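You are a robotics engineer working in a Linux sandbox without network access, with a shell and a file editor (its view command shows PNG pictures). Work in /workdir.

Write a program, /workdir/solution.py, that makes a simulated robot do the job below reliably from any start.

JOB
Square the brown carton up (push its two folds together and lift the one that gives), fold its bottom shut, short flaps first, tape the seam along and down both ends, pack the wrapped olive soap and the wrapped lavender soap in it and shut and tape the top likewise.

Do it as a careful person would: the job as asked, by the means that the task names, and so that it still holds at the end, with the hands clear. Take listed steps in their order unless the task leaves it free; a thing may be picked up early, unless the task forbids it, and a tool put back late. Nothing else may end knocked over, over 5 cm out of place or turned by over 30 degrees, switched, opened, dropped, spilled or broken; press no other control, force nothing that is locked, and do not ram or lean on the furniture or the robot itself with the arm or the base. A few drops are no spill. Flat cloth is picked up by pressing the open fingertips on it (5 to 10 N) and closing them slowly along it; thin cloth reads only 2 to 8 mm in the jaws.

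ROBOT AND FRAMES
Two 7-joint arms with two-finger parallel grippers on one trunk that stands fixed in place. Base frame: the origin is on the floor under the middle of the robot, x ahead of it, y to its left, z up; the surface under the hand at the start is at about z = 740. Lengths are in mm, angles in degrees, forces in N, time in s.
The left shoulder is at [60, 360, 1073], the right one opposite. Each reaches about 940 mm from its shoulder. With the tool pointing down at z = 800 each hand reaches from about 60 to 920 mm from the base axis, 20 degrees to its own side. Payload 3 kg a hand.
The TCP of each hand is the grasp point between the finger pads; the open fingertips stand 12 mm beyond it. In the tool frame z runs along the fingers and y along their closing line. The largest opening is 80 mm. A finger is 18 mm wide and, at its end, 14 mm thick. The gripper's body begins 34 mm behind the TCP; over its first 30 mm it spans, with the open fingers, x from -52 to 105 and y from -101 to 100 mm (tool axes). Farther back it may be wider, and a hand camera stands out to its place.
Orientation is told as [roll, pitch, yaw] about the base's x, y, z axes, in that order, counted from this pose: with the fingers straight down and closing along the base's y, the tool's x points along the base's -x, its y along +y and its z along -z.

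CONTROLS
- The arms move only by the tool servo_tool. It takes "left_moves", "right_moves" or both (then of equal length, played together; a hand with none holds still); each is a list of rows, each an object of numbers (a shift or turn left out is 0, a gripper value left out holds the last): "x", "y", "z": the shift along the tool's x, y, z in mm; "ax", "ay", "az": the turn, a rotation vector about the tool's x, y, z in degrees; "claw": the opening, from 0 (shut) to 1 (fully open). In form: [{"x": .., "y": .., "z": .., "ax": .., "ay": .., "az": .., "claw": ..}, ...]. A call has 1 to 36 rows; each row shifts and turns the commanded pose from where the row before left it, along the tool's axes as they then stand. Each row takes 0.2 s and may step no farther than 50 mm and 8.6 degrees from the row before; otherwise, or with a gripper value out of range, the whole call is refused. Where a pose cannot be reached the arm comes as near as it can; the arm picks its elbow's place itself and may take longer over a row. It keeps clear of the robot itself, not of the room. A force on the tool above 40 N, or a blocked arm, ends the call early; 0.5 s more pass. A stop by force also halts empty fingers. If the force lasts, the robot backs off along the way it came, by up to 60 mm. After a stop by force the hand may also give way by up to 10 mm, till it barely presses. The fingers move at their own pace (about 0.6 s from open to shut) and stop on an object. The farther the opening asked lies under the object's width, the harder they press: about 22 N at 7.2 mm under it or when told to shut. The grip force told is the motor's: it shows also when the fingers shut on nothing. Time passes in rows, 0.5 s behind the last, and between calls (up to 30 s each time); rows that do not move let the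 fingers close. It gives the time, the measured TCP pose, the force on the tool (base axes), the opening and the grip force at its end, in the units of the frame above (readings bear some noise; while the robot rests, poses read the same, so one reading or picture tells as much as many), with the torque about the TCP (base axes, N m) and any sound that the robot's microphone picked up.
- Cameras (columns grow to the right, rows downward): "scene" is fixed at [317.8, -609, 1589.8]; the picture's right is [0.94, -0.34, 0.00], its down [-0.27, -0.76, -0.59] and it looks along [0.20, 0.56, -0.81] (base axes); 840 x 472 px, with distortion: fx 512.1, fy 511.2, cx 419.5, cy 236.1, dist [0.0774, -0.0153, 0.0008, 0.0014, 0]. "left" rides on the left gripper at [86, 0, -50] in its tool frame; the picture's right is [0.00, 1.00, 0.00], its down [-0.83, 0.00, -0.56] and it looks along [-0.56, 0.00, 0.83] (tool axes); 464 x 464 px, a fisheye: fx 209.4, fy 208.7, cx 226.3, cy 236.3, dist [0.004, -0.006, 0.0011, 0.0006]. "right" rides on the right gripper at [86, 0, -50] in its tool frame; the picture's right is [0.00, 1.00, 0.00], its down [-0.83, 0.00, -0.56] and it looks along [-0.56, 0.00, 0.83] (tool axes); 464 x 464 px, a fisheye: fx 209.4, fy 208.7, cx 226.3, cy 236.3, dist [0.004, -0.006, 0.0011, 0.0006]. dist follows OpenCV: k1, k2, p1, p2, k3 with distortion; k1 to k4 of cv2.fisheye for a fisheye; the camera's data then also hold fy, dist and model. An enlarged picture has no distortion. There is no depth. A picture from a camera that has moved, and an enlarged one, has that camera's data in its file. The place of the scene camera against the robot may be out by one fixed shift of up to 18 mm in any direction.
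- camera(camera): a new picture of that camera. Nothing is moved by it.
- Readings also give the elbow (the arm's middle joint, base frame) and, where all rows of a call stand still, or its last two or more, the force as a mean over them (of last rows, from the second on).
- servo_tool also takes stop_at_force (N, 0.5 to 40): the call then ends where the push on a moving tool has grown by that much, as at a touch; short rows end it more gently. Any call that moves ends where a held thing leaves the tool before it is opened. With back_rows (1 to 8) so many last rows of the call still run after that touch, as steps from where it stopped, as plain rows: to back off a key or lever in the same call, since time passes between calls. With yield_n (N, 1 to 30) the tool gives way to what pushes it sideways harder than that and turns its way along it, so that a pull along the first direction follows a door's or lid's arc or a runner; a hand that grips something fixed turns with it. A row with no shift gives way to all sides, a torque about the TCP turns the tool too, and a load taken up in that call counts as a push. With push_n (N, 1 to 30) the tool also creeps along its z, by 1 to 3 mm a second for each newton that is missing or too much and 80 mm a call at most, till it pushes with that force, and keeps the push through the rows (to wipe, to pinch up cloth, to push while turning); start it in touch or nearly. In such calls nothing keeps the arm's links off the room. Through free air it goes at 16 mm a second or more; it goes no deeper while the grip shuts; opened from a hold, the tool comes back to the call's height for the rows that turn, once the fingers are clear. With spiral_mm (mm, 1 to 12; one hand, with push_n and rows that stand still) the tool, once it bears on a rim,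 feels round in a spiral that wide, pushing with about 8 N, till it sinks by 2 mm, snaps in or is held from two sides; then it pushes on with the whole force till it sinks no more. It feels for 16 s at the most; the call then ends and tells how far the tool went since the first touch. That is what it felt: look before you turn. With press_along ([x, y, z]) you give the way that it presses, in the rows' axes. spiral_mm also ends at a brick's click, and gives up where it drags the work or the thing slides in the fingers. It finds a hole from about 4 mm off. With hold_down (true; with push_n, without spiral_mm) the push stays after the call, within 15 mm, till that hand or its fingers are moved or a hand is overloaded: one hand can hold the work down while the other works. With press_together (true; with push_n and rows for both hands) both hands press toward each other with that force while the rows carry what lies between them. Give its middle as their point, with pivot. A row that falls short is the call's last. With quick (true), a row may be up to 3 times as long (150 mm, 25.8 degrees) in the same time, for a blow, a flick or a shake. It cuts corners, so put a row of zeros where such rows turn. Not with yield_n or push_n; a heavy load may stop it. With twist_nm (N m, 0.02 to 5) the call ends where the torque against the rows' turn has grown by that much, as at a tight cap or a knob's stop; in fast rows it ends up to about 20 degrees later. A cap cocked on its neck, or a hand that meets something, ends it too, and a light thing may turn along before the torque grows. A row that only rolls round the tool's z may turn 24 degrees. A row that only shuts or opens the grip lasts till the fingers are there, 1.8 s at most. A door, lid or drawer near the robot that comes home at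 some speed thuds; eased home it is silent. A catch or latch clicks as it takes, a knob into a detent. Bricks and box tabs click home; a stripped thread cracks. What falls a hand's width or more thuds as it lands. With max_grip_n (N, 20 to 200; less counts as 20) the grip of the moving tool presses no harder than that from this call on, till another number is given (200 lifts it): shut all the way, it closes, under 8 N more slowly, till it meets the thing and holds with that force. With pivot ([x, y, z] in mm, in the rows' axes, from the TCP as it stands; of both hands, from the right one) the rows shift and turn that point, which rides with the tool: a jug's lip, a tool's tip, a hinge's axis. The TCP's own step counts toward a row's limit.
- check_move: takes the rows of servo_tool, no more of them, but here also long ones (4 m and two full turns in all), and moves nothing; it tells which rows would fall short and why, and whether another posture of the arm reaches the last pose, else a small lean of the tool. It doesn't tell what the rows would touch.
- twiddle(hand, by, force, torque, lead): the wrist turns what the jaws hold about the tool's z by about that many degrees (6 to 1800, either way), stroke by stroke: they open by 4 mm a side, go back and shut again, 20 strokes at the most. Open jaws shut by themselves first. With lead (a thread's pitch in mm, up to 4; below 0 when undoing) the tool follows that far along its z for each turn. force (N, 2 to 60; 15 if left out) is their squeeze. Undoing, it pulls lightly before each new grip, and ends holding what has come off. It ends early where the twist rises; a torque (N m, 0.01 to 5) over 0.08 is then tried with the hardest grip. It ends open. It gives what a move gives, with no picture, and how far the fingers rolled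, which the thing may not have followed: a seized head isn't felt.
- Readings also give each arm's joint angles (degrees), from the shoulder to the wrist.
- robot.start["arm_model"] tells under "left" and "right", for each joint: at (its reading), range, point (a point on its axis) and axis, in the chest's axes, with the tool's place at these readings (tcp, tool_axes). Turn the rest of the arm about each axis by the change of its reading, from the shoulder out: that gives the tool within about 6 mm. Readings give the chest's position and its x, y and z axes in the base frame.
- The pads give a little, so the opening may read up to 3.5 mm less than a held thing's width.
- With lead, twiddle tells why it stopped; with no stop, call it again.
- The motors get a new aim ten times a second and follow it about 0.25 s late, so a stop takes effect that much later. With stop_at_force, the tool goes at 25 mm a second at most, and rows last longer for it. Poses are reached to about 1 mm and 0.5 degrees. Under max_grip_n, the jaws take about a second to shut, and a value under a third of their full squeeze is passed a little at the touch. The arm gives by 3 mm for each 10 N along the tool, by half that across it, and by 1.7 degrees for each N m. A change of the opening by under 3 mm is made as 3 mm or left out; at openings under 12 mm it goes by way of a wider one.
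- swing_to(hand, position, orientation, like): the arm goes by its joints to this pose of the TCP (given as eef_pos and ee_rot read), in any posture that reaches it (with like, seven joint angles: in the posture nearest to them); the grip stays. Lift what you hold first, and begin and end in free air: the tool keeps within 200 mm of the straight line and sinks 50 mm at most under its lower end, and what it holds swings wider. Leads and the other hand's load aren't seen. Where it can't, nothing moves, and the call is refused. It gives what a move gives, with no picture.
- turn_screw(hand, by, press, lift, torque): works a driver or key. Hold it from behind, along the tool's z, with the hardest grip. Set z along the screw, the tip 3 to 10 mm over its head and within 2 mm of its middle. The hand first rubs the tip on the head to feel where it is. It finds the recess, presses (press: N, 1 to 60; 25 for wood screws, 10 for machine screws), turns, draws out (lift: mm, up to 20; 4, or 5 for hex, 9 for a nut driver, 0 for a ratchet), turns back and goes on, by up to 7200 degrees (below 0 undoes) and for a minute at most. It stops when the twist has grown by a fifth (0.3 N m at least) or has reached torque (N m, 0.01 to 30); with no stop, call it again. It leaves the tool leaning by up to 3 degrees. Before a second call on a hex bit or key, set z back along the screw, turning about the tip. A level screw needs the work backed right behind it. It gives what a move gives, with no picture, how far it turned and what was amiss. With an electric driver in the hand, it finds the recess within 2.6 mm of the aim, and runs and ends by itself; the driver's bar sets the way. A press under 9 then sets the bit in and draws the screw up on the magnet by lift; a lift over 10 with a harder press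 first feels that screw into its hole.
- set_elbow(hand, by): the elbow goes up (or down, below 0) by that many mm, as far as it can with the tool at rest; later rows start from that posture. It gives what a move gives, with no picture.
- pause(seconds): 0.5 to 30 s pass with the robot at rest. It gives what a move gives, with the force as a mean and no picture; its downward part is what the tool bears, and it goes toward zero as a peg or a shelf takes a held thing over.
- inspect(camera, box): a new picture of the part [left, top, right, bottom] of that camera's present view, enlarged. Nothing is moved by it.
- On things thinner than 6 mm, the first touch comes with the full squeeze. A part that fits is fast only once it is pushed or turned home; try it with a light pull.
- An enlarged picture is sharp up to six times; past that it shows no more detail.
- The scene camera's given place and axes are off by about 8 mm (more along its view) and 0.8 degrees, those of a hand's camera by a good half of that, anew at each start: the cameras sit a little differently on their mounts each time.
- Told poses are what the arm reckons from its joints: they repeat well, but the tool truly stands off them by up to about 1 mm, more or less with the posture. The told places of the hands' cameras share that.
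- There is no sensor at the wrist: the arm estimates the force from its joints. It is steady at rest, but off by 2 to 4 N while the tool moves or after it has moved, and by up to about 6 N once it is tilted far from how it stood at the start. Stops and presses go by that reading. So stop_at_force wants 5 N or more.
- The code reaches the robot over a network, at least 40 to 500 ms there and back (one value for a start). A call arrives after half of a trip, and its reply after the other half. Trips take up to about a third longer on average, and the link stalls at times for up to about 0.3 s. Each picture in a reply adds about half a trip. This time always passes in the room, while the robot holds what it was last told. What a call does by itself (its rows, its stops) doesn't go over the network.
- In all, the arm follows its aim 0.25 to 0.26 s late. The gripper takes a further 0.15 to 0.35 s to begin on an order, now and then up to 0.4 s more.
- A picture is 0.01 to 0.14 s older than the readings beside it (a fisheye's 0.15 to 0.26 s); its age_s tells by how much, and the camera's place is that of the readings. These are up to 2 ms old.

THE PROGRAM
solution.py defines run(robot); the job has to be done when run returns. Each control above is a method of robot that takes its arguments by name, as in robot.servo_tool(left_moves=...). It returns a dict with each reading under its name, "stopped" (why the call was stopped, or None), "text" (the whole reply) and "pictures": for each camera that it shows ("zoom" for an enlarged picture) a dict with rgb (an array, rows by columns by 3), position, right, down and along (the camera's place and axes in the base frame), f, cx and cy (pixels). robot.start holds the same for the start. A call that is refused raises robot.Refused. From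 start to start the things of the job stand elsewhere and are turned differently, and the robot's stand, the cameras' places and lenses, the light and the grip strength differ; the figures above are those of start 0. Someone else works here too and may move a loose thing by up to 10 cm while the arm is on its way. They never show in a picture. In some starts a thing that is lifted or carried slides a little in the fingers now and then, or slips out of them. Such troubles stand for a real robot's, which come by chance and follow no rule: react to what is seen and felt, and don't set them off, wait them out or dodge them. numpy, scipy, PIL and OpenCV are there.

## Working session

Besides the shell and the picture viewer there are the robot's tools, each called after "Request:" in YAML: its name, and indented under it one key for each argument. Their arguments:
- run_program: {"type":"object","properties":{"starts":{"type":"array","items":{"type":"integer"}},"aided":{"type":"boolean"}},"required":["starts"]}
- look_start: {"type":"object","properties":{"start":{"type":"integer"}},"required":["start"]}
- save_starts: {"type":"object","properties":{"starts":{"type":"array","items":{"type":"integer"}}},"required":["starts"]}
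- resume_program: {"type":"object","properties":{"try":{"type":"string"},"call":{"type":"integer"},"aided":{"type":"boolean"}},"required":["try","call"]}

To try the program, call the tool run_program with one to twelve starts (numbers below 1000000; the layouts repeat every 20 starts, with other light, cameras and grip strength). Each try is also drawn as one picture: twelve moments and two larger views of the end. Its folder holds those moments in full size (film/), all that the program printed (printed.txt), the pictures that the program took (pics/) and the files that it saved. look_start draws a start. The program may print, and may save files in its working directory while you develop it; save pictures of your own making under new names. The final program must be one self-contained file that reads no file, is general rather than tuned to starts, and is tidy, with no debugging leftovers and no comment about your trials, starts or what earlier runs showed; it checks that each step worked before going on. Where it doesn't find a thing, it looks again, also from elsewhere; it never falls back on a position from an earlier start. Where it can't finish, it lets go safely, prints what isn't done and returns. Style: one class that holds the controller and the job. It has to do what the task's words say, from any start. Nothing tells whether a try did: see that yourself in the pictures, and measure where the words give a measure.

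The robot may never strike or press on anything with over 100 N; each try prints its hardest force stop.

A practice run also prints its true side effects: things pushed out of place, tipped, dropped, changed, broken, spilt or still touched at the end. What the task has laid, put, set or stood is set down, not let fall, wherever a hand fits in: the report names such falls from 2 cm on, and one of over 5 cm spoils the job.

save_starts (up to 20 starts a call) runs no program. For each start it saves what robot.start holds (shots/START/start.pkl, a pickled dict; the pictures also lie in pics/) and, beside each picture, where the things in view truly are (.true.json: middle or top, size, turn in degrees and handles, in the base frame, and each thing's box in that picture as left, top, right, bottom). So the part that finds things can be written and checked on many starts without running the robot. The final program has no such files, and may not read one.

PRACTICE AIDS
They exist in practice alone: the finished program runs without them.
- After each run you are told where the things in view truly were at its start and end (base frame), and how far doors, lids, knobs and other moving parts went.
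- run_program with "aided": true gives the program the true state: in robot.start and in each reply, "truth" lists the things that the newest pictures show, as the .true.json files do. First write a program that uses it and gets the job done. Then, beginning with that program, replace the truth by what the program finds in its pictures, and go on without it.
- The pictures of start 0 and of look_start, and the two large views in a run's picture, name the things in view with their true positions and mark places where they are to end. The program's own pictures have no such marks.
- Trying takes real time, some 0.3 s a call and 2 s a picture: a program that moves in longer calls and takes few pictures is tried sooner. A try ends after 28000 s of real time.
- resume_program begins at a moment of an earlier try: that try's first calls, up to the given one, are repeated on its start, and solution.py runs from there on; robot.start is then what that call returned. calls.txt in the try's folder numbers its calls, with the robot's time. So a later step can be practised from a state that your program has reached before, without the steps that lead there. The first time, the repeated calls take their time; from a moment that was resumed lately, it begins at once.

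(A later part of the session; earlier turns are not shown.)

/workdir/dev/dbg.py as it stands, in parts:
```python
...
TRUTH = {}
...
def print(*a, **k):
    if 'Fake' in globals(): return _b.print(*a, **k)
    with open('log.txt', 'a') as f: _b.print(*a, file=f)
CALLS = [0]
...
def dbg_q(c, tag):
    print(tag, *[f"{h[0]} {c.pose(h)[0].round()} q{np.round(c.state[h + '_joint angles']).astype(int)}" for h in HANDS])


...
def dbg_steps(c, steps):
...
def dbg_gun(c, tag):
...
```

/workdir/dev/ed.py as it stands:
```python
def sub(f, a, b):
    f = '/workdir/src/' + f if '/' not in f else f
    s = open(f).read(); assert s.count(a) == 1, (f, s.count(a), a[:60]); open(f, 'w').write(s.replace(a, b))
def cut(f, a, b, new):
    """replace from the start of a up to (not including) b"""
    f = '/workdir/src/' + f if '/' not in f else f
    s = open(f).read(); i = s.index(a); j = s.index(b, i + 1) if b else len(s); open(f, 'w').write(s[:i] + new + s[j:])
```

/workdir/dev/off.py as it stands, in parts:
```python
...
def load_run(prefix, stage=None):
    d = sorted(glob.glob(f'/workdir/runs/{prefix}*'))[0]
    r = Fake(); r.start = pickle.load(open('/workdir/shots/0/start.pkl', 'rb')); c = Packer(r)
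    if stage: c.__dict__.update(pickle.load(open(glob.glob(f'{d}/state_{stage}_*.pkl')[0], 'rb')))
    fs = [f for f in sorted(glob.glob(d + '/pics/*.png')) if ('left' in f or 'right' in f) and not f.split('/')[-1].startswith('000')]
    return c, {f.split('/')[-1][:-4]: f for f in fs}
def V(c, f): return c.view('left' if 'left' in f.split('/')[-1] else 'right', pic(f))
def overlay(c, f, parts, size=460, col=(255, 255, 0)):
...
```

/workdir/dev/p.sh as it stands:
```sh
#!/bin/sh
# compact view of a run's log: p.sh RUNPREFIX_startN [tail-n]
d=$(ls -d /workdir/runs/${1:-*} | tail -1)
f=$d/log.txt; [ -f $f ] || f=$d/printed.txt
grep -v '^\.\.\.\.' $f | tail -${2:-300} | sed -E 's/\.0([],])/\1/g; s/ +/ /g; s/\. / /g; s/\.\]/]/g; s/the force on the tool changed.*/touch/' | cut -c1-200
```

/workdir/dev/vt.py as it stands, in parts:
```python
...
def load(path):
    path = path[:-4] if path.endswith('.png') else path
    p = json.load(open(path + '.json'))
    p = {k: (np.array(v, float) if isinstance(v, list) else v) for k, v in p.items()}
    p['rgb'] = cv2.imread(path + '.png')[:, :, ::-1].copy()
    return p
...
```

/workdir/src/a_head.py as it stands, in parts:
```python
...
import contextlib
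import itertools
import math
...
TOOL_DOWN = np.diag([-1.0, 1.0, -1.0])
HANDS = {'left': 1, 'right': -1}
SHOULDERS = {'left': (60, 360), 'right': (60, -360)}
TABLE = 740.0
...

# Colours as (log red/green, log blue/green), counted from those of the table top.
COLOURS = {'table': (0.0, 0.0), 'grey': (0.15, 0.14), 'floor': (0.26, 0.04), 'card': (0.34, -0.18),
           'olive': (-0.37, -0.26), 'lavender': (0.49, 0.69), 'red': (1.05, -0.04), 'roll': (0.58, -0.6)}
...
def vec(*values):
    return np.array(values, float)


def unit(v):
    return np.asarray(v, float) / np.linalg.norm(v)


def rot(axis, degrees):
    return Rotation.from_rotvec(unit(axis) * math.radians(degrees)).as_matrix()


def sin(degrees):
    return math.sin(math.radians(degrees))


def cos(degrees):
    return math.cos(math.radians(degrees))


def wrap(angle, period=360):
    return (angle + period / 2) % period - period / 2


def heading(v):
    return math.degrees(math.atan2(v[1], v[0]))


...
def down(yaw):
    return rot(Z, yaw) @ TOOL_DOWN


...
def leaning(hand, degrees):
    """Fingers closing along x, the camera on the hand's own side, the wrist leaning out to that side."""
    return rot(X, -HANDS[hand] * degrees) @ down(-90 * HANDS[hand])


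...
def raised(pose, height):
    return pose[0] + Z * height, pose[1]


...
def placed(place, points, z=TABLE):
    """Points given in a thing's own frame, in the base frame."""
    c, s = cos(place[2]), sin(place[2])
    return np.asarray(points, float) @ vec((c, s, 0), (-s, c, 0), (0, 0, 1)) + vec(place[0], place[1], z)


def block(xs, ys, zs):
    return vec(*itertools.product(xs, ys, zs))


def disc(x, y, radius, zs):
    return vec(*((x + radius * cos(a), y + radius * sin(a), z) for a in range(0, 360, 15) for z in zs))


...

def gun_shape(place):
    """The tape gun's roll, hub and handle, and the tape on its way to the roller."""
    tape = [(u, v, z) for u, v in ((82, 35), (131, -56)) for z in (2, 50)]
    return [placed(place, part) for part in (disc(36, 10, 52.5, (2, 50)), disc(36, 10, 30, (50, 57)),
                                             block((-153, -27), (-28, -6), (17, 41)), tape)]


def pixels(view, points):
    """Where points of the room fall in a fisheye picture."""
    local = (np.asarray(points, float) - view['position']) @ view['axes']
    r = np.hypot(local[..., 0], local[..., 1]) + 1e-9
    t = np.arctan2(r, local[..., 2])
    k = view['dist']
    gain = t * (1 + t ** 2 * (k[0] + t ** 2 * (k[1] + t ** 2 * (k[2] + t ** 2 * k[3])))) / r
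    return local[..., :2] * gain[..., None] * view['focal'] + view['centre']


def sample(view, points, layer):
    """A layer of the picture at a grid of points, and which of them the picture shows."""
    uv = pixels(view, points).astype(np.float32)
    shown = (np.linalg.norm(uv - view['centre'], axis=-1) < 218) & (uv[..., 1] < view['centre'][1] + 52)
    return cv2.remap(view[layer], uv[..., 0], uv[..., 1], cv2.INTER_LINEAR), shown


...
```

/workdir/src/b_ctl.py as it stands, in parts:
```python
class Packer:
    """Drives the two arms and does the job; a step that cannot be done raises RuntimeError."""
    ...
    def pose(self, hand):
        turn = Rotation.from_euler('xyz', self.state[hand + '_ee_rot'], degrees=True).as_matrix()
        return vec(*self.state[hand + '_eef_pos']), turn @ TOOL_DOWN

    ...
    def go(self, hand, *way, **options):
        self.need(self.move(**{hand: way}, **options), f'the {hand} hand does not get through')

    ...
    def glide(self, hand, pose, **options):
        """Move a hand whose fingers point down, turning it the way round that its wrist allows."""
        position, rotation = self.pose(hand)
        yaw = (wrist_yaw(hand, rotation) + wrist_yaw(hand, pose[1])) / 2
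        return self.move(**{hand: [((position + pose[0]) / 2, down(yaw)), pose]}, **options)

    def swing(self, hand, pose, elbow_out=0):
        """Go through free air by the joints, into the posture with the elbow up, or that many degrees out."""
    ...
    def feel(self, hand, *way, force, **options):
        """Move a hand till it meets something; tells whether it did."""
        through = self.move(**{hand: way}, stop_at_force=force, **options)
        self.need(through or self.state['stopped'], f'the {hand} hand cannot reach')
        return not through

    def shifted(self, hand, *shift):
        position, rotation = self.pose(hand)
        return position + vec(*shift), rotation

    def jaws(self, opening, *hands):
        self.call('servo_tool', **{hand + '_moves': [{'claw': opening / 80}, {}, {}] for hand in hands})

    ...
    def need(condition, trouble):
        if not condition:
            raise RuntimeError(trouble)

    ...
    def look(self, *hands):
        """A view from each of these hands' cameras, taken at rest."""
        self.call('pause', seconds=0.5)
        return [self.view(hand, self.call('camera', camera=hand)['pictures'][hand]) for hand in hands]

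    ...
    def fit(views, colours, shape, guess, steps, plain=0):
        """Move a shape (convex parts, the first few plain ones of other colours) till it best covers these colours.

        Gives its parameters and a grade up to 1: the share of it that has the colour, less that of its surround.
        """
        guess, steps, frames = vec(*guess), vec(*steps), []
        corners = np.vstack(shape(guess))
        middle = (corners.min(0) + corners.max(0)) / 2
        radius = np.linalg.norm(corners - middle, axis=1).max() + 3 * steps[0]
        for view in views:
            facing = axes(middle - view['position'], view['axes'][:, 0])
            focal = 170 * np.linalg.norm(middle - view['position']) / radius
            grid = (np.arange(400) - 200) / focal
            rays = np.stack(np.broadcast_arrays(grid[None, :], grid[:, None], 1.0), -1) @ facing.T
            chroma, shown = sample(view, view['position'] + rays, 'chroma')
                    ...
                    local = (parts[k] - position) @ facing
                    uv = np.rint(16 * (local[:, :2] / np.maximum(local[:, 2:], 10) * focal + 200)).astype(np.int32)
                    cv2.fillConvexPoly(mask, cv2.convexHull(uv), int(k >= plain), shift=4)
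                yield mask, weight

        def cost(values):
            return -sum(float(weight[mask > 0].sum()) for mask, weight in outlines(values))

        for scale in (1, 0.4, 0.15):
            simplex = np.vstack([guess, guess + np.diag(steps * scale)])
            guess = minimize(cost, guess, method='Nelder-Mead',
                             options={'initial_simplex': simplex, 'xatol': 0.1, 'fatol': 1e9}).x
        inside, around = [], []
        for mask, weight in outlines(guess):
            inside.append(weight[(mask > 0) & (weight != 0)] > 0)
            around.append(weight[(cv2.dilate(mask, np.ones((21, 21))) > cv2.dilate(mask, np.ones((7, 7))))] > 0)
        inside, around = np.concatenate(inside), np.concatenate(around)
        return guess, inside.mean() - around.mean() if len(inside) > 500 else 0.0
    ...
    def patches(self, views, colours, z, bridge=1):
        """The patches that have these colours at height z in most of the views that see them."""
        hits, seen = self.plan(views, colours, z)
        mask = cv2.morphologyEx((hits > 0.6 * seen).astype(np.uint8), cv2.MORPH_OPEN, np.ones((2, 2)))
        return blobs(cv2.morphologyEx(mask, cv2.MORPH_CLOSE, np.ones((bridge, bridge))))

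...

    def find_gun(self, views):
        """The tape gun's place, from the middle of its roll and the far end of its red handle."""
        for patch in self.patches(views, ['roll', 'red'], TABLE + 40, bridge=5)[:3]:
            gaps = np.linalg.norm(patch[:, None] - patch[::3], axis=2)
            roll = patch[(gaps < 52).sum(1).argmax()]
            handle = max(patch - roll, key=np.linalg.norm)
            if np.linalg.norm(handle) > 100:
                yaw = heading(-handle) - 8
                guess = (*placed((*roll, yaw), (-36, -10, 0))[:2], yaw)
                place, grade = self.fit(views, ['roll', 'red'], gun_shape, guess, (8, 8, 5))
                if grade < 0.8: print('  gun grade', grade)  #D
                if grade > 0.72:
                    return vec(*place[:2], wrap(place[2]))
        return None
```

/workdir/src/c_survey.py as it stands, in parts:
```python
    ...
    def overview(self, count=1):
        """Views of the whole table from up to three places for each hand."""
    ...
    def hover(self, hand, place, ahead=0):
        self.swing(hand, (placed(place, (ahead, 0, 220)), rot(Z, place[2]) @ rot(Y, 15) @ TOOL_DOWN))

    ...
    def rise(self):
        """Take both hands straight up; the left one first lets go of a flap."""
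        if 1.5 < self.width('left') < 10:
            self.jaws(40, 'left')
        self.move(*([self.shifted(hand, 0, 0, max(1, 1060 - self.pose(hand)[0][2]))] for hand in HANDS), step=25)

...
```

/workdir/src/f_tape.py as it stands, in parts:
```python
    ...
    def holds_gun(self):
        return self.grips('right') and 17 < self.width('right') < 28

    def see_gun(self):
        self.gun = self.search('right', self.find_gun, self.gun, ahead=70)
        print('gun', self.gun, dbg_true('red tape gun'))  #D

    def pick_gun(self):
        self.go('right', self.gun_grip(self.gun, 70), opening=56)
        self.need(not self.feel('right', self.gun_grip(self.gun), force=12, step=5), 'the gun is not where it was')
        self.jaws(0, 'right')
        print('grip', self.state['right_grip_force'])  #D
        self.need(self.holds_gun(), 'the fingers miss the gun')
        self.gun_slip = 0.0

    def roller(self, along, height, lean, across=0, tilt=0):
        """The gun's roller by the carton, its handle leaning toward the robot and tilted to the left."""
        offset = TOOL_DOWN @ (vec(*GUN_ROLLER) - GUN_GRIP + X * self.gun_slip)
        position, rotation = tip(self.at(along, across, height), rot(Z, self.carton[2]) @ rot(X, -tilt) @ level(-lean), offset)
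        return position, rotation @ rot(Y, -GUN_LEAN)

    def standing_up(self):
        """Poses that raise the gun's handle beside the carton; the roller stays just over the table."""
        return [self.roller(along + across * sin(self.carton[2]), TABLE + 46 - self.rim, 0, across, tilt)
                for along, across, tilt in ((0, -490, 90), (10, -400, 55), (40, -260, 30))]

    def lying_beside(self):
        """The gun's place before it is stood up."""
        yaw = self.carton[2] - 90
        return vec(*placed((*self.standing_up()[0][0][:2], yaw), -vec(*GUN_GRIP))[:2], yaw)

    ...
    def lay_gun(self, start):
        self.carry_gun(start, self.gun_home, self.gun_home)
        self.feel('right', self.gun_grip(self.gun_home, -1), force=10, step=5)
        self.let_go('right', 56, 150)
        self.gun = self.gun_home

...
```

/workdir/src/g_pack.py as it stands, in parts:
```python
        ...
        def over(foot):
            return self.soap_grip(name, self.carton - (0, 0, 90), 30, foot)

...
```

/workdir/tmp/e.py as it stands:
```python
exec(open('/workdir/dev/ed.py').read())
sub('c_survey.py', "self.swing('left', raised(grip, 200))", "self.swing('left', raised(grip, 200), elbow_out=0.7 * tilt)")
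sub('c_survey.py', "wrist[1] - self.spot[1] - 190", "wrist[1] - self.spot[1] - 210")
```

View /workdir/tmp/a.jpg

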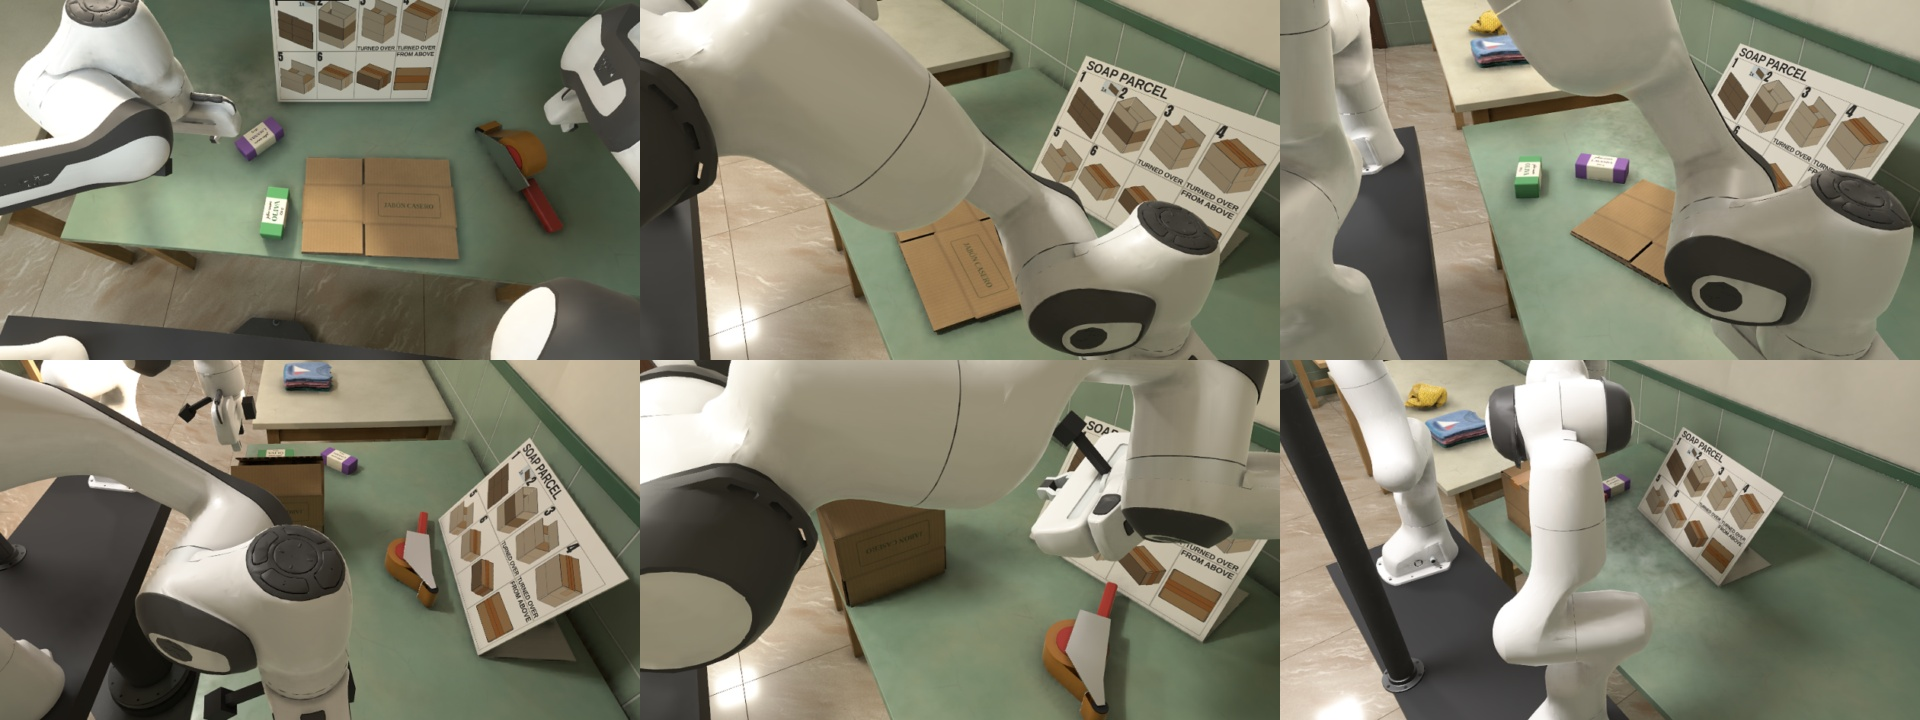

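```bash
cd /workdir; cp -r src tmp/src_056; cat dev/ed.py; cat > tmp/e1.py <<'E'
exec(open('/workdir/dev/ed.py').read())
cut('a_head.py', 'def gun_shape(place):', 'def pixels(', '''def gun_parts():
    """In the tape gun's frame: its side plate, roll, hub and handle, and the tape on its way to the roller."""
    plate = vec(*((u, v, z) for u, v in GUN_PLATE for z in (0, 3)))
    tape = vec(*((u, v, z) for u, v in ((82, 35), (131, -56)) for z in (2, 50)))
    return [plate, disc(36, 10, 52.5, (2, 50)), disc(36, 10, 30, (50, 57)), block((-153, -27), (-28, -6), (17, 41)), tape]


def gun_pose(place):
    """The pose of a gun that touches the table; place[3:] may roll it about its handle and raise the handle."""
    roll, pitch = place[3:] if len(place) > 3 else (0, 0)
    turn = rot(Z, place[2]) @ rot(Y, pitch) @ rot(X, roll)
    return vec(*place[:2], TABLE - (np.vstack(GUN_PARTS) @ turn[2]).min()), turn


def gun_shape(place):
    origin, turn = gun_pose(place)
    return [origin + part @ turn.T for part in GUN_PARTS]


GUN_PLATE = ((-75, -31), (-75, -3), (20, 12), (150, -42), (150, -60), (20, -50))
GUN_PARTS = gun_parts()


''')
E
python3 - <<'E'
import re
print(open('/workdir/dev/ed.py').read().count('def'))
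E
```

```text
def sub(f, a, b):
    f = '/workdir/src/' + f if '/' not in f else f
    s = open(f).read(); assert s.count(a) == 1, (f, s.count(a), a[:60]); open(f, 'w').write(s.replace(a, b))
def cut(f, a, b, new):
    """replace from the start of a up to (not including) b"""
    f = '/workdir/src/' + f if '/' not in f else f
    s = open(f).read(); i = s.index(a); j = s.index(b, i + 1) if b else len(s); open(f, 'w').write(s[:i] + new + s[j:])
2
```

```bash
cd /workdir; cat >> tmp/e1.py <<'E'
cut('b_ctl.py', '    def find_gun(self, views):', None, '''    def gun_guesses(self, views):
        """Places for the tape gun, from the middle of its roll and the far end of its red handle."""
        for patch in self.patches(views, ['roll', 'red'], TABLE + 40, bridge=5)[:3]:
            gaps = np.linalg.norm(patch[:, None] - patch[::3], axis=2)
            roll = patch[(gaps < 52).sum(1).argmax()]
            handle = max(patch - roll, key=np.linalg.norm)
            if np.linalg.norm(handle) > 100:
                yield vec(*placed((*roll, heading(-handle)), (-36, -5, 0))[:2], heading(-handle) - 8)

    def find_gun(self, views):
        """The place of the tape gun, if it lies flat and hub up."""
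        for guess in self.gun_guesses(views):
            place, grade = self.fit(views, ['roll', 'red'], lambda p: gun_shape(p)[1:], guess, (8, 8, 5))
            if 0.5 < grade < 0.8: print('  gun grade', round(grade, 2))  #D
            if grade > 0.72:
                return vec(*place[:2], wrap(place[2]))
        return None
''')
sub('c_survey.py', '''        self.swing(hand, (placed(place, (ahead, 0, 220)), rot(Z, place[2]) @ rot(Y, 15) @ TOOL_DOWN))''',
'''        out = placed(place, (ahead, 0, 0))[:2] - SHOULDERS[hand]
        position = vec(*SHOULDERS[hand] + unit(out) * np.clip(np.linalg.norm(out), 300, 720), TABLE + 220)
        self.swing(hand, (position, rot(Z, place[2]) @ rot(Y, 15) @ TOOL_DOWN))''')
sub('f_tape.py', '''    def pick_gun(self):''', '''    def lay_gun_flat(self, place):
        """Hang a fallen gun from the end of its handle, where it swivels, and draw it out on the table hub up.

        One that was taken edgewise is laid down so, and then tipped over.
        """
        origin, turn = gun_pose(place)
        edgewise = abs(turn[2, 1]) > abs(turn[2, 2])
        closing = heading(turn[:, 2 if edgewise else 1])
        yaw, goal = wrap(closing - 120, 180) + 30, self.lying_beside() - vec(0, 25, 0)
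        print('lay flat', place, edgewise, closing, yaw, goal)  #D

        def hanging(along, height, pitch=0, roll=0):
            return (placed(goal, (along, -17, height)),
                    rot(Z, goal[2]) @ rot(Y, -pitch) @ rot(X, -roll) @ down(90 - wrap(closing - yaw)))

        grip = np.maximum(origin + turn @ (-132, -17, 29), (0, -np.inf, TABLE + 16)), down(yaw)
        self.swing('right', (vec(*grip[0][:2], TABLE + 300), grip[1]))
        self.go('right', raised(grip, 50), opening=70)
        self.need(not self.feel('right', grip, force=12, step=5), 'the fingers do not get to the fallen gun')
        self.jaws(0, 'right')
        dbg_gun(self, 'end taken'); dbg_q(self, 'q')  #D
        self.need(self.holds_gun(), 'the fingers miss the fallen gun')
        self.go('right', (vec(*(origin + 40 * turn[:, 0])[:2], TABLE + 300), grip[1]), step=20)
        dbg_gun(self, 'hung')  #D
        self.need(self.glide('right', hanging(200, 300), step=20), 'the right hand does not get through')
        self.go('right', hanging(200, 300, -25), hanging(200, 300, 35), step=20)
        dbg_gun(self, 'leant'); dbg_q(self, 'q')  #D
        self.go('right', *[hanging(200 - 330 * sin(angle), 288 * cos(angle), np.interp(angle, (35, 70), (35, 0)))
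                           for angle in range(0, 81, 10)], step=15)
        self.go('right', hanging(-130, 52, 0, 40) if edgewise else hanging(-130, 32), step=5)
        dbg_gun(self, 'laid'); dbg_q(self, 'q')  #D
        self.jaws(70, 'right')
        position, rotation = self.pose('right')
        self.go('right', (position - 120 * rotation[:, 2], rotation), step=20)
        return goal

    def pick_gun(self):''')
E
python3 tmp/e1.py; cat > tmp/x_flip.py <<'E'


def _truth(c, tag):
    g = TRUTH.get('red tape gun'); print(tag, CALLS[0], g and {k: g[k] for k in g if k in ('centre', 'yaw', 'tilt', 'handles', 'size')})
def _views(c, tag):
    c.rise(); TRUTH.clear(); c.overview(3); _truth(c, tag)
def _w(c):
    dbg_steps(c, []); c.aim = {h: c.pose(h) for h in HANDS}
    c.go('left', c.shifted('left', 0, 0, 130)); c.swing('left', (vec(450, 380, 1100), TOOL_DOWN))
    c.go('right', c.roller(145, -68, 0, -110, 25), *c.standing_up()[::-1], step=25)
    c.lay_gun(c.lying_beside()); c.see_gun()
    # pretend it lies hub down, so that it is flipped to hub down
    origin, turn = gun_pose(c.gun)
    fake = vec(*placed(c.gun, (0, -34, 0))[:2], c.gun[2], 180, 0)
    goal = c.lay_gun_flat(fake)
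    c.hover('right', goal, 70); c.look('right'); _truth(c, 'hover')
    _views(c, 'hubdown')
    g = TRUTH['red tape gun']; a, b = vec(*g['centre']), vec(*g['handles'][0])
    goal = c.lay_gun_flat(vec(*a[:2], heading(a - b) + 10.1, 180, 0))
    c.hover('right', goal, 70); print(c.find_gun(c.look('right'))); _truth(c, 'hover')
    c.gun = goal; c.see_gun(); c.pick_gun()
    c.go('right', *c.standing_up()[:2], c.roller(0, -150, 0, -330, 8), step=25); c.jaws(80, 'right')
    c.go('right', c.shifted('right', 0, -80, 30)); c.glide('right', (vec(500, -280, 1160), leaning('right', 0)))
    _views(c, 'dropped')
Packer.work = _w
E
python3 dev/b.py from=056_start36:4 extra=tmp/x_flip.py
```

```text
resume 056_start36 call 145
```

Request:
resume_program:
  try: "056_start36"
  call: 159
  aided: true

```text
start 36: the program ran to its end; ended at 480 s after 82 calls; force stops 0; side effects: none; picture: runs/061_start36/film.png
truly, at the start (base frame, mm): brown carton middle [588.0, -148.0, 742.0], turned -34.0 degrees; wrapped olive soap middle [490.0, 58.0, 760.0], turned 132.0 degrees; brown carton inside top [563.0, -185.0, 818.0], turned -34.0 degrees; wrapped lavender soap middle [744.0, 211.0, 760.0], turned 32.0 degrees; brown carton left bottom flap middle [511.0, -199.0, 748.0], turned to 0.0 degrees (shut 90.0, open 0.0); brown carton front bottom flap middle [538.0, -222.0, 742.0], turned to 0.0 degrees (shut 90.0, open 0.0); brown carton left wall middle [559.0, -129.0, 748.0], turned to 2.0 degrees (shut 90.0, open 0.0); brown carton left top flap middle [606.0, -58.0, 748.0], turned to 0.0 degrees (shut 90.0, open 0.0); brown carton back bottom flap middle [662.0, -306.0, 751.0], turned to 0.0 degrees (shut 90.0, open 0.0); brown carton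 front top flap middle [638.0, -75.0, 742.0], turned to 0.0 degrees (shut 90.0, open 0.0); brown carton back wall middle [712.0, -232.0, 751.0], turned to 178.0 degrees (shut 90.0, open 0.0); brown carton right bottom flap middle [693.0, -322.0, 744.0], turned to -0.0 degrees (shut 90.0, open 0.0); brown carton back top flap middle [762.0, -159.0, 751.0], turned to 0.0 degrees (shut 90.0, open 0.0)
truly, at the end (base frame, mm): brown carton middle [555.0, 42.0, 866.0], turned 9.0 degrees; wrapped olive soap middle [485.0, 440.0, 760.0], turned -180.0 degrees; wrapped lavender soap middle [681.0, 361.0, 760.0], turned -180.0 degrees; brown carton back bottom flap middle [542.0, 165.0, 940.0], turned to 53.3 degrees (shut 90.0, open 0.0); brown carton right bottom flap middle [619.0, 132.0, 914.0], turned to 89.6 degrees (shut 90.0, open 0.0); brown carton front bottom flap middle [551.0, 73.0, 940.0], turned to 53.3 degrees (shut 90.0, open 0.0); brown carton back wall middle [537.0, 195.0, 866.0], turned to 92.6 degrees (shut 90.0, open 0.0); brown carton right wall middle [657.0, 137.0, 866.0], turned to 87.4 degrees (shut 90.0, open 0.0); brown carton left bottom flap middle [474.0, 105.0, 914.0], turned to 89.1 degrees (shut 90.0, open 0.0); brown carton left wall middle [436.0, 101.0, 866.0], turned to 87.4 degrees (shut 90.0, open 0.0); red tape gun middle [513.0, -230.0, 827.0], turned -167.0 degrees; brown carton back top flap middle [538.0, 194.0, 778.0], turned to 1.4 degrees (shut 90.0, open 0.0); brown carton right top flap middle [657.0, 136.0, 782.0], turned to -0.0 degrees (shut 90.0, open 0.0); brown carton front top flap middle [555.0, 43.0, 778.0], turned to 1.2 degrees (shut 90.0, open 0.0); brown carton left top flap middle [436.0, 101.0, 782.0],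 turned to 0.3 degrees (shut 90.0, open 0.0)
truly, parts that move: brown carton left bottom flap turns from 90 (shut) to 0 (open) degrees: 0 at the start, 0 to 90 on the way, 89.1 at the end; brown carton front bottom flap turns from 90 (shut) to 0 (open) degrees: 0 at the start, 0 to 90.3 on the way, 53.3 at the end; brown carton left wall turns from 90 (shut) to 0 (open) degrees: 2 at the start, 2 to 87.5 on the way, 87.4 at the end; brown carton left top flap turns from 90 (shut) to 0 (open) degrees: 0 at the start, 0 to 0.3 on the way, 0.3 at the end; brown carton back bottom flap turns from 90 (shut) to 0 (open) degrees: 0 at the start, 0 to 90.3 on the way, 53.3 at the end; brown carton front top flap turns from 90 (shut) to 0 (open) degrees: 0 at the start, 0 to 1.5 on the way, 1.2 at the end; brown carton back wall turns from 90 (shut) to 0 (open) degrees: 178 at the start, 92.5 to 178 on the way, 92.6 at the end; brown carton right bottom flap turns from 90 (shut) to 0 (open) degrees: -0 at the start, -0 to 89.6 on the way, 89.6 at the end
```

```bash
cd /workdir; sh dev/p.sh 061_start36
```

```text
carry [ 573.3 -236.2 -80.1] [ 641.4 -536.8 8.7] 20
gun [ 643.3 -536.2 8.6] [ 642 -536 9]
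lay flat [ 648.4 -569.9 8.6 180 0 ] False -81.37828057529234 8.621719424707663 [ 573.3 -261.2 -80.1]
[160] end taken true [ 123.7 -707.4 -151.3] in-hand [-80.1 1.4 -82.6] turn 0.6 pitch -17.1 FR [-0 -0 3] FL [-0 -2 -0] w 21.8 
q l [ 450 380 1100] q[ -3 -29 0 143 0 66 -3] r [ 515 -573 768] q[-25 28 0 135 0 18 -34]
[162] hung true [ 170.9 -722 -107.8] in-hand [-28.1 5.7 173 ] turn 3.1 pitch 40.1 FR [-0 -2 -2] FL [ 1 -2 -1] w 21.8 
[165] leant true [ -35.9 -693.1 -127 ] in-hand [ 60.7 14.5 245.4] turn 13.8 pitch 65.2 FR [-0 -1 -1] FL [1 1 1] w 21.8 
q l [ 450 380 1100] q[ -3 -29 0 143 0 66 -3] r [ 591 -460 1040] q[-16 -1 14 129 -43 53 -76]
[168] laid true [ -69.4 -251.2 -224.6] in-hand [166.9 47.6 75.1] turn 158.6 pitch 161.9 FR [-0 -1 2] FL [ 1 -1 -2] w 21.8 
q l [ 450 380 1100] q[ -3 -29 0 143 0 66 -3] r [ 534 -136 772] q[ -4 32 25 129 -31 24 -53]
hover 173 {'centre': [541, -269, 767], 'size': [307, 125, 58], 'yaw': -80, 'tilt': 176, 'handles': [[542, -174, 761]]}
hubdown 186 {'centre': [541, -269, 767], 'size': [307, 125, 58], 'yaw': -80, 'tilt': 176, 'handles': [[542, -174, 761]]}
lay flat [ 541 -269 -80.5 180 0 ] False -170.50309119438052 99.49690880561946 [ 573.3 -261.2 -80.1]
[191] end taken true [ -67.6 -243.6 -221.4] in-hand [160.5 47.5 65.4] turn 158.8 pitch 166.6 FR [-2 -1 2] FL [ 1 -1 -1] w 22.1 
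q l [ 620 260 1121] q[ 6 1 -4 112 30 68 -100] r [ 536 -136 768] q[ 20 30 4 130 -6 21 -70]
[193] hung true [ -96 -454.4 -136.7] in-hand [144.4 58 255.6] turn 142.2 pitch 110.1 FR [ 1 -0 -4] FL [ 1 -1 -0] w 21.8 
[196] leant true [ -56.2 -719.8 -115.9] in-hand [112.2 31.2 268.6] turn 57.5 pitch 85.4 FR [ 1 -2 -4] FL [-0 -2 2] w 21.8 
q l [ 620 260 1121] q[ 6 1 -4 112 30 68 -100] r [ 590 -461 1041] q[ -5 -2 3 129 -43 53 105]
[199] laid true [ -89.1 -523 -151.6] in-hand [-87.5 0.7 -84.4] turn 0.4 pitch -14.8 FR [-1 -3 4] FL [ 0 -1 3] w 21.8 
q l [ 620 260 1121] q[ 6 1 -4 112 30 68 -100] r [ 535 -135 771] q[-110 -39 140 127 52 32 70]
[ 571.2 -271.4 -79.9]
hover 204 {'centre': [571, -269, 769], 'size': [307, 125, 58], 'yaw': -80, 'tilt': 0, 'handles': [[537, -181, 769]]}
gun [ 571.3 -271.9 -79.4] [ 571 -269 -80]
grip 30.9
dropped 227 {'centre': [513, -230, 827], 'size': [307, 125, 58], 'yaw': -167, 'tilt': 90, 'handles': [[561, -220, 908]]}
```

```bash
cd /workdir; ls runs/061_start36/pics | grep right.png | tail -24 | tr '\n' ' '; cat > tmp/t9.py <<'E'
exec(open('/workdir/dev/off.py').read())
c, P = load_run('061_start36'); c.__dict__.update(pickle.load(open(glob.glob('runs/056_start36/state_4_*.pkl')[0], 'rb')))
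R = [k for k in P if 'right' in k]
print(R[-22:])
E
python3 tmp/t9.py >/dev/null; python3 - <<'E'
import cv2,glob,numpy as np
fs=sorted(glob.glob('/workdir/runs/061_start36/pics/*right.png'))[-18:]
ims=[cv2.putText(cv2.imread(f)[:330:1,:][::2,::2].copy(),f[-13:-10],(5,20),0,0.6,(0,255,255),2) for f in fs]
cv2.imwrite('/workdir/tmp/a.jpg',np.vstack([np.hstack(ims[i:i+6]) for i in (0,6,12)]))
E
```

```text
206_right.png 212_right.png 214_right.png 217_right.png 221_right.png 226_right.png 231_right.png 236_right.png 240_right.png 245_right.png 247_right.png 251_right.png 254_right.png 260_right.png 263_right.png 276_right.png 280_right.png 284_right.png 
```

View /workdir/tmp/a.jpg

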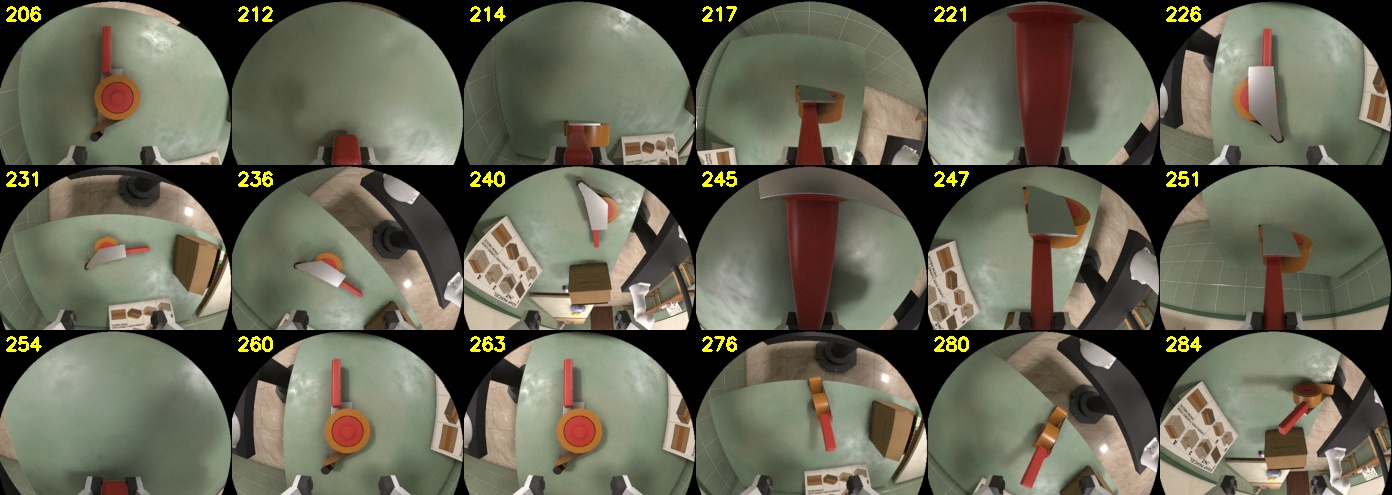

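```bash
cd /workdir; cat > tmp/t9.py <<'E'
exec(open('/workdir/dev/off.py').read())
c, P = load_run('061_start36'); c.__dict__.update(pickle.load(open(glob.glob('runs/056_start36/state_4_*.pkl')[0], 'rb')))
f = P['226_right']; v = V(c, f); v['bgr'] = cv2.imread(f)
o, T = gun_pose(vec(541, -269, -80, 180, -3.5)); print(o)
g = np.stack(np.meshgrid(np.arange(-170, 170, .4), np.arange(-90, 90, .4), [0.]), -1)[:, :, 0]
im = sample(v, o + g @ T.T, 'bgr')[0].copy()
for u in range(-150, 151, 50): cv2.line(im, (int((u + 170) / .4), 0), (int((u + 170) / .4), 450), (255, 255, 0)); cv2.putText(im, str(u), (int((u + 170) / .4), 15), 0, .5, (0, 255, 255))
for w in range(-75, 76, 25): cv2.line(im, (0, int((w + 90) / .4)), (850, int((w + 90) / .4)), (255, 255, 0)); cv2.putText(im, str(w), (0, int((w + 90) / .4)), 0, .5, (0, 255, 255))
cv2.imwrite('tmp/a.jpg', im)
E
python3 tmp/t9.py
```

```text
[ 541.  -269.   796.5]
```

View /workdir/tmp/a.jpg

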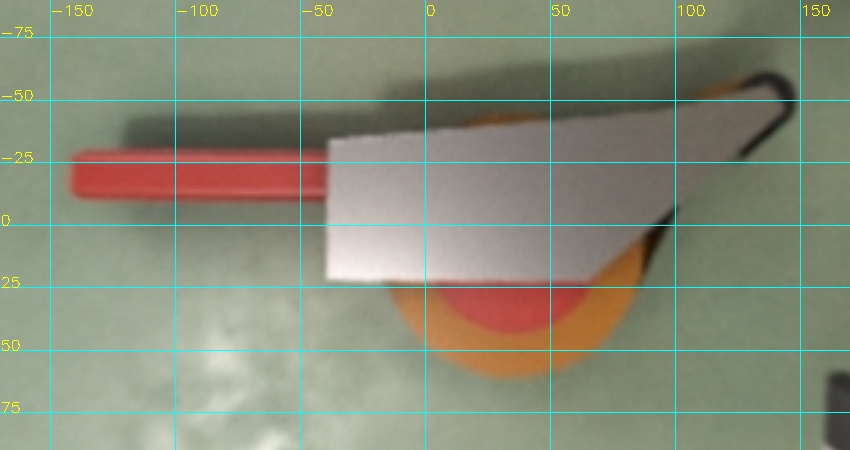

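```bash
cd /workdir; cat > tmp/e2.py <<'E'
exec(open('/workdir/dev/ed.py').read())
cut('a_head.py', 'def gun_parts():', 'def gun_pose(', '')
cut('a_head.py', 'def gun_pose(', 'def pixels(', '''def gun_parts():
    """In the tape gun's frame: its side plate, roll, hub and handle, and the tape on its way to the roller."""
    plate = vec(*((u, v, 0) for u, v in ((-39, -35), (-39, 22), (66, 23), (152, -45), (145, -61))))
    tape = vec(*((u, v, z) for u, v in ((82, 35), (131, -56)) for z in (2, 50)))
    return [plate, disc(36, 10, 52.5, (2, 50)), disc(36, 10, 30, (50, 57)), block((-153, -27), (-28, -6), (17, 41)), tape]


def gun_pose(place, roll=0, pitch=0):
    """The pose of a gun that touches the table, rolled about its handle and with the handle raised by these angles."""
    turn = rot(Z, place[2]) @ rot(Y, pitch) @ rot(X, roll)
    return vec(*place[:2], TABLE - (np.vstack(gun_parts()) @ turn[2]).min()), turn


def gun_shape(place):
    origin, turn = gun_pose(place, *place[3:])
    return [origin + part @ turn.T for part in gun_parts()]


''')
sub('a_head.py', 'def gun_parts():', '@functools.cache\ndef gun_parts():')
sub('a_head.py', 'import itertools', 'import functools\nimport itertools')
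sub('b_ctl.py', '''        Gives its parameters and a grade up to 1: the share of it that has the colour, less that of its surround.
        """
        guess, steps, frames = vec(*guess), vec(*steps), []
        corners = np.vstack(shape(guess))''', '''        It starts from the guess, or from the best of several. Gives the shape's parameters and a grade up to 1:
        the share of it that has the colour, less that of its surround.
        """
        guesses, steps, frames = np.atleast_2d(vec(*guess)), vec(*steps), []
        corners = np.vstack([part for guess in guesses for part in shape(guess)])''')
sub('b_ctl.py', '''        for scale in (1, 0.4, 0.15):
''', '''        guess = min(guesses, key=cost)
        for scale in (1, 0.4, 0.15):
''')
cut('b_ctl.py', '    def gun_guesses(self, views):', None, '''    def find_rolls(self, views):
        """For each patch with the tape gun's colours: the middle of its roll, and the way from there to its far end."""
        for patch in self.patches(views, ['roll', 'red'], TABLE + 40, bridge=5)[:3]:
            gaps = np.linalg.norm(patch[:, None] - patch[::3], axis=2)
            roll = patch[(gaps < 52).sum(1).argmax()]
            yield roll, max(patch - roll, key=np.linalg.norm)

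    def find_gun(self, views):
        """The place of the tape gun, if it lies flat and hub up."""
        for roll, handle in self.find_rolls(views):
            if np.linalg.norm(handle) > 100:
                yaw = heading(-handle) - 8
                guess = (*placed((*roll, yaw), (-36, -10, 0))[:2], yaw)
                place, grade = self.fit(views, ['roll', 'red'], lambda p: gun_shape(p)[1:], guess, (8, 8, 5))
                if 0.5 < grade < 0.8: print('  gun grade', round(grade, 2))  #D
                if grade > 0.72:
                    return vec(*place[:2], wrap(place[2]))
        return None

    def find_fallen_gun(self, views):
        """The tape gun's place, roll and pitch, whichever way it has come to lie or lean."""
        fits = []
        for roll, handle in self.find_rolls(views):
            for lie in GUN_LIES * int(np.linalg.norm(handle) > 30):
                guesses = [(*(vec(*roll, 0) - gun_pose((0, 0, yaw), *lie)[1] @ (36, 10, 26))[:2], yaw, *lie)
                           for yaw in range(0, 360, 15)]
                fits.append(self.fit(views, ['roll', 'red'], gun_shape, guesses, (10, 10, 6, 12, 8), plain=1))
                print('  fallen', lie, fits[-1][0], round(fits[-1][1], 2))  #D
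            if max((grade for _, grade in fits), default=0) > 0.6:
                return max(fits, key=lambda f: f[1])[0]
        return None
''')
sub('a_head.py', '''
# Colours as''', '''# Roll and pitch of a fallen gun: on either side, leaning on something, or on its edge in one of three ways.
GUN_LIES = ((0, 0), (180, 0), (0, 40), (180, 40), (90, -7), (-90, -21), (-90, 49))

# Colours as''')
sub('f_tape.py', 'origin, turn = gun_pose(place)', 'origin, turn = gun_pose(place, *place[3:])')
sub('f_tape.py', '''        yaw, goal = wrap(closing - 120, 180) + 30, self.lying_beside() - vec(0, 25, 0)
''', '''        yaw = closing + (90 if abs(wrap(closing + 30)) < 140 else -90)
        goal = self.lying_beside() - vec(0, 25, 0)
''')
E
python3 tmp/e2.py; cat > tmp/t9.py <<'E'
exec(open('/workdir/dev/off.py').read())
c, P = load_run('061_start36'); c.__dict__.update(pickle.load(open(glob.glob('runs/056_start36/state_4_*.pkl')[0], 'rb')))
ims = []
for ks in ((231, 236, 240), (276, 280, 284)):
    fs = [P[f'{k}_right'] for k in ks]; vs = [V(c, f) for f in fs]; t = time.time()
    print('flat:', c.find_gun(vs), c.find_gun(vs[:2])); p = c.find_fallen_gun(vs); print(p, time.time() - t)
    o, T = gun_pose(p, *p[3:]); print(o + T @ (0, 0, 29), o + T @ (-95, -17, 29))
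    ims.append(np.hstack([overlay(c, f, gun_shape(p), 300) for f in fs]))
print(c.find_gun([V(c, P['226_right'])]))
cv2.imwrite('tmp/a.jpg', np.vstack(ims))
E
python3 tmp/t9.py
```

```text
flat: None None
  fallen (0, 0) [ 537.2 -269.3  260.4    0.3   -0.2] 0.26
  fallen (180, 0) [ 537.5 -267.8  281.2  192.6   -8.2] 0.73
  fallen (0, 40) [ 520.5 -202.4  268.5  -32.4  -15.5] 0.1
  fallen (180, 40) [ 538.  -268.   281.   192.1   -8. ] 0.73
  fallen (90, -7) [ 550.7 -266.9  263.1  107.5   -5.9] 0.31
  fallen (-90, -21) [ 492.5 -243.1  256.5  -76.4  -21.6] 0.33
  fallen (-90, 49) [ 537.7 -300.1  132.2  -97.    51. ] 0.18
[ 537.5 -267.8  281.2  192.6   -8.2] 2.8099210262298584
[ 544.5 -270.5  772. ] [ 542.5 -174.5  762.2]
flat: None None
  fallen (0, 0) [ 531.  -218.1  186.7    2.2   11.5] 0.39
  fallen (180, 0) [ 534.  -246.   216.2  156.8    6. ] 0.29
  fallen (0, 40) [ 503.4 -203.5  192.8  -90.2   49.2] 0.78
  fallen (180, 40) [ 493.7 -202.7   36.   149.5  -28. ] 0.43
  fallen (90, -7) [ 532.8 -243.3  199.5   84.4   -6.5] 0.52
  fallen (-90, -21) [ 518.2 -257.    18.   -94.5  -29.9] 0.56
  fallen (-90, 49) [ 503.9 -202.7  193.3  -89.7   49. ] 0.77
[ 503.4 -203.5  192.8  -90.2   49.2] 3.209007978439331
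[ 509.9 -231.7  826.2] [ 557.9 -220.9  909.2]
None
```

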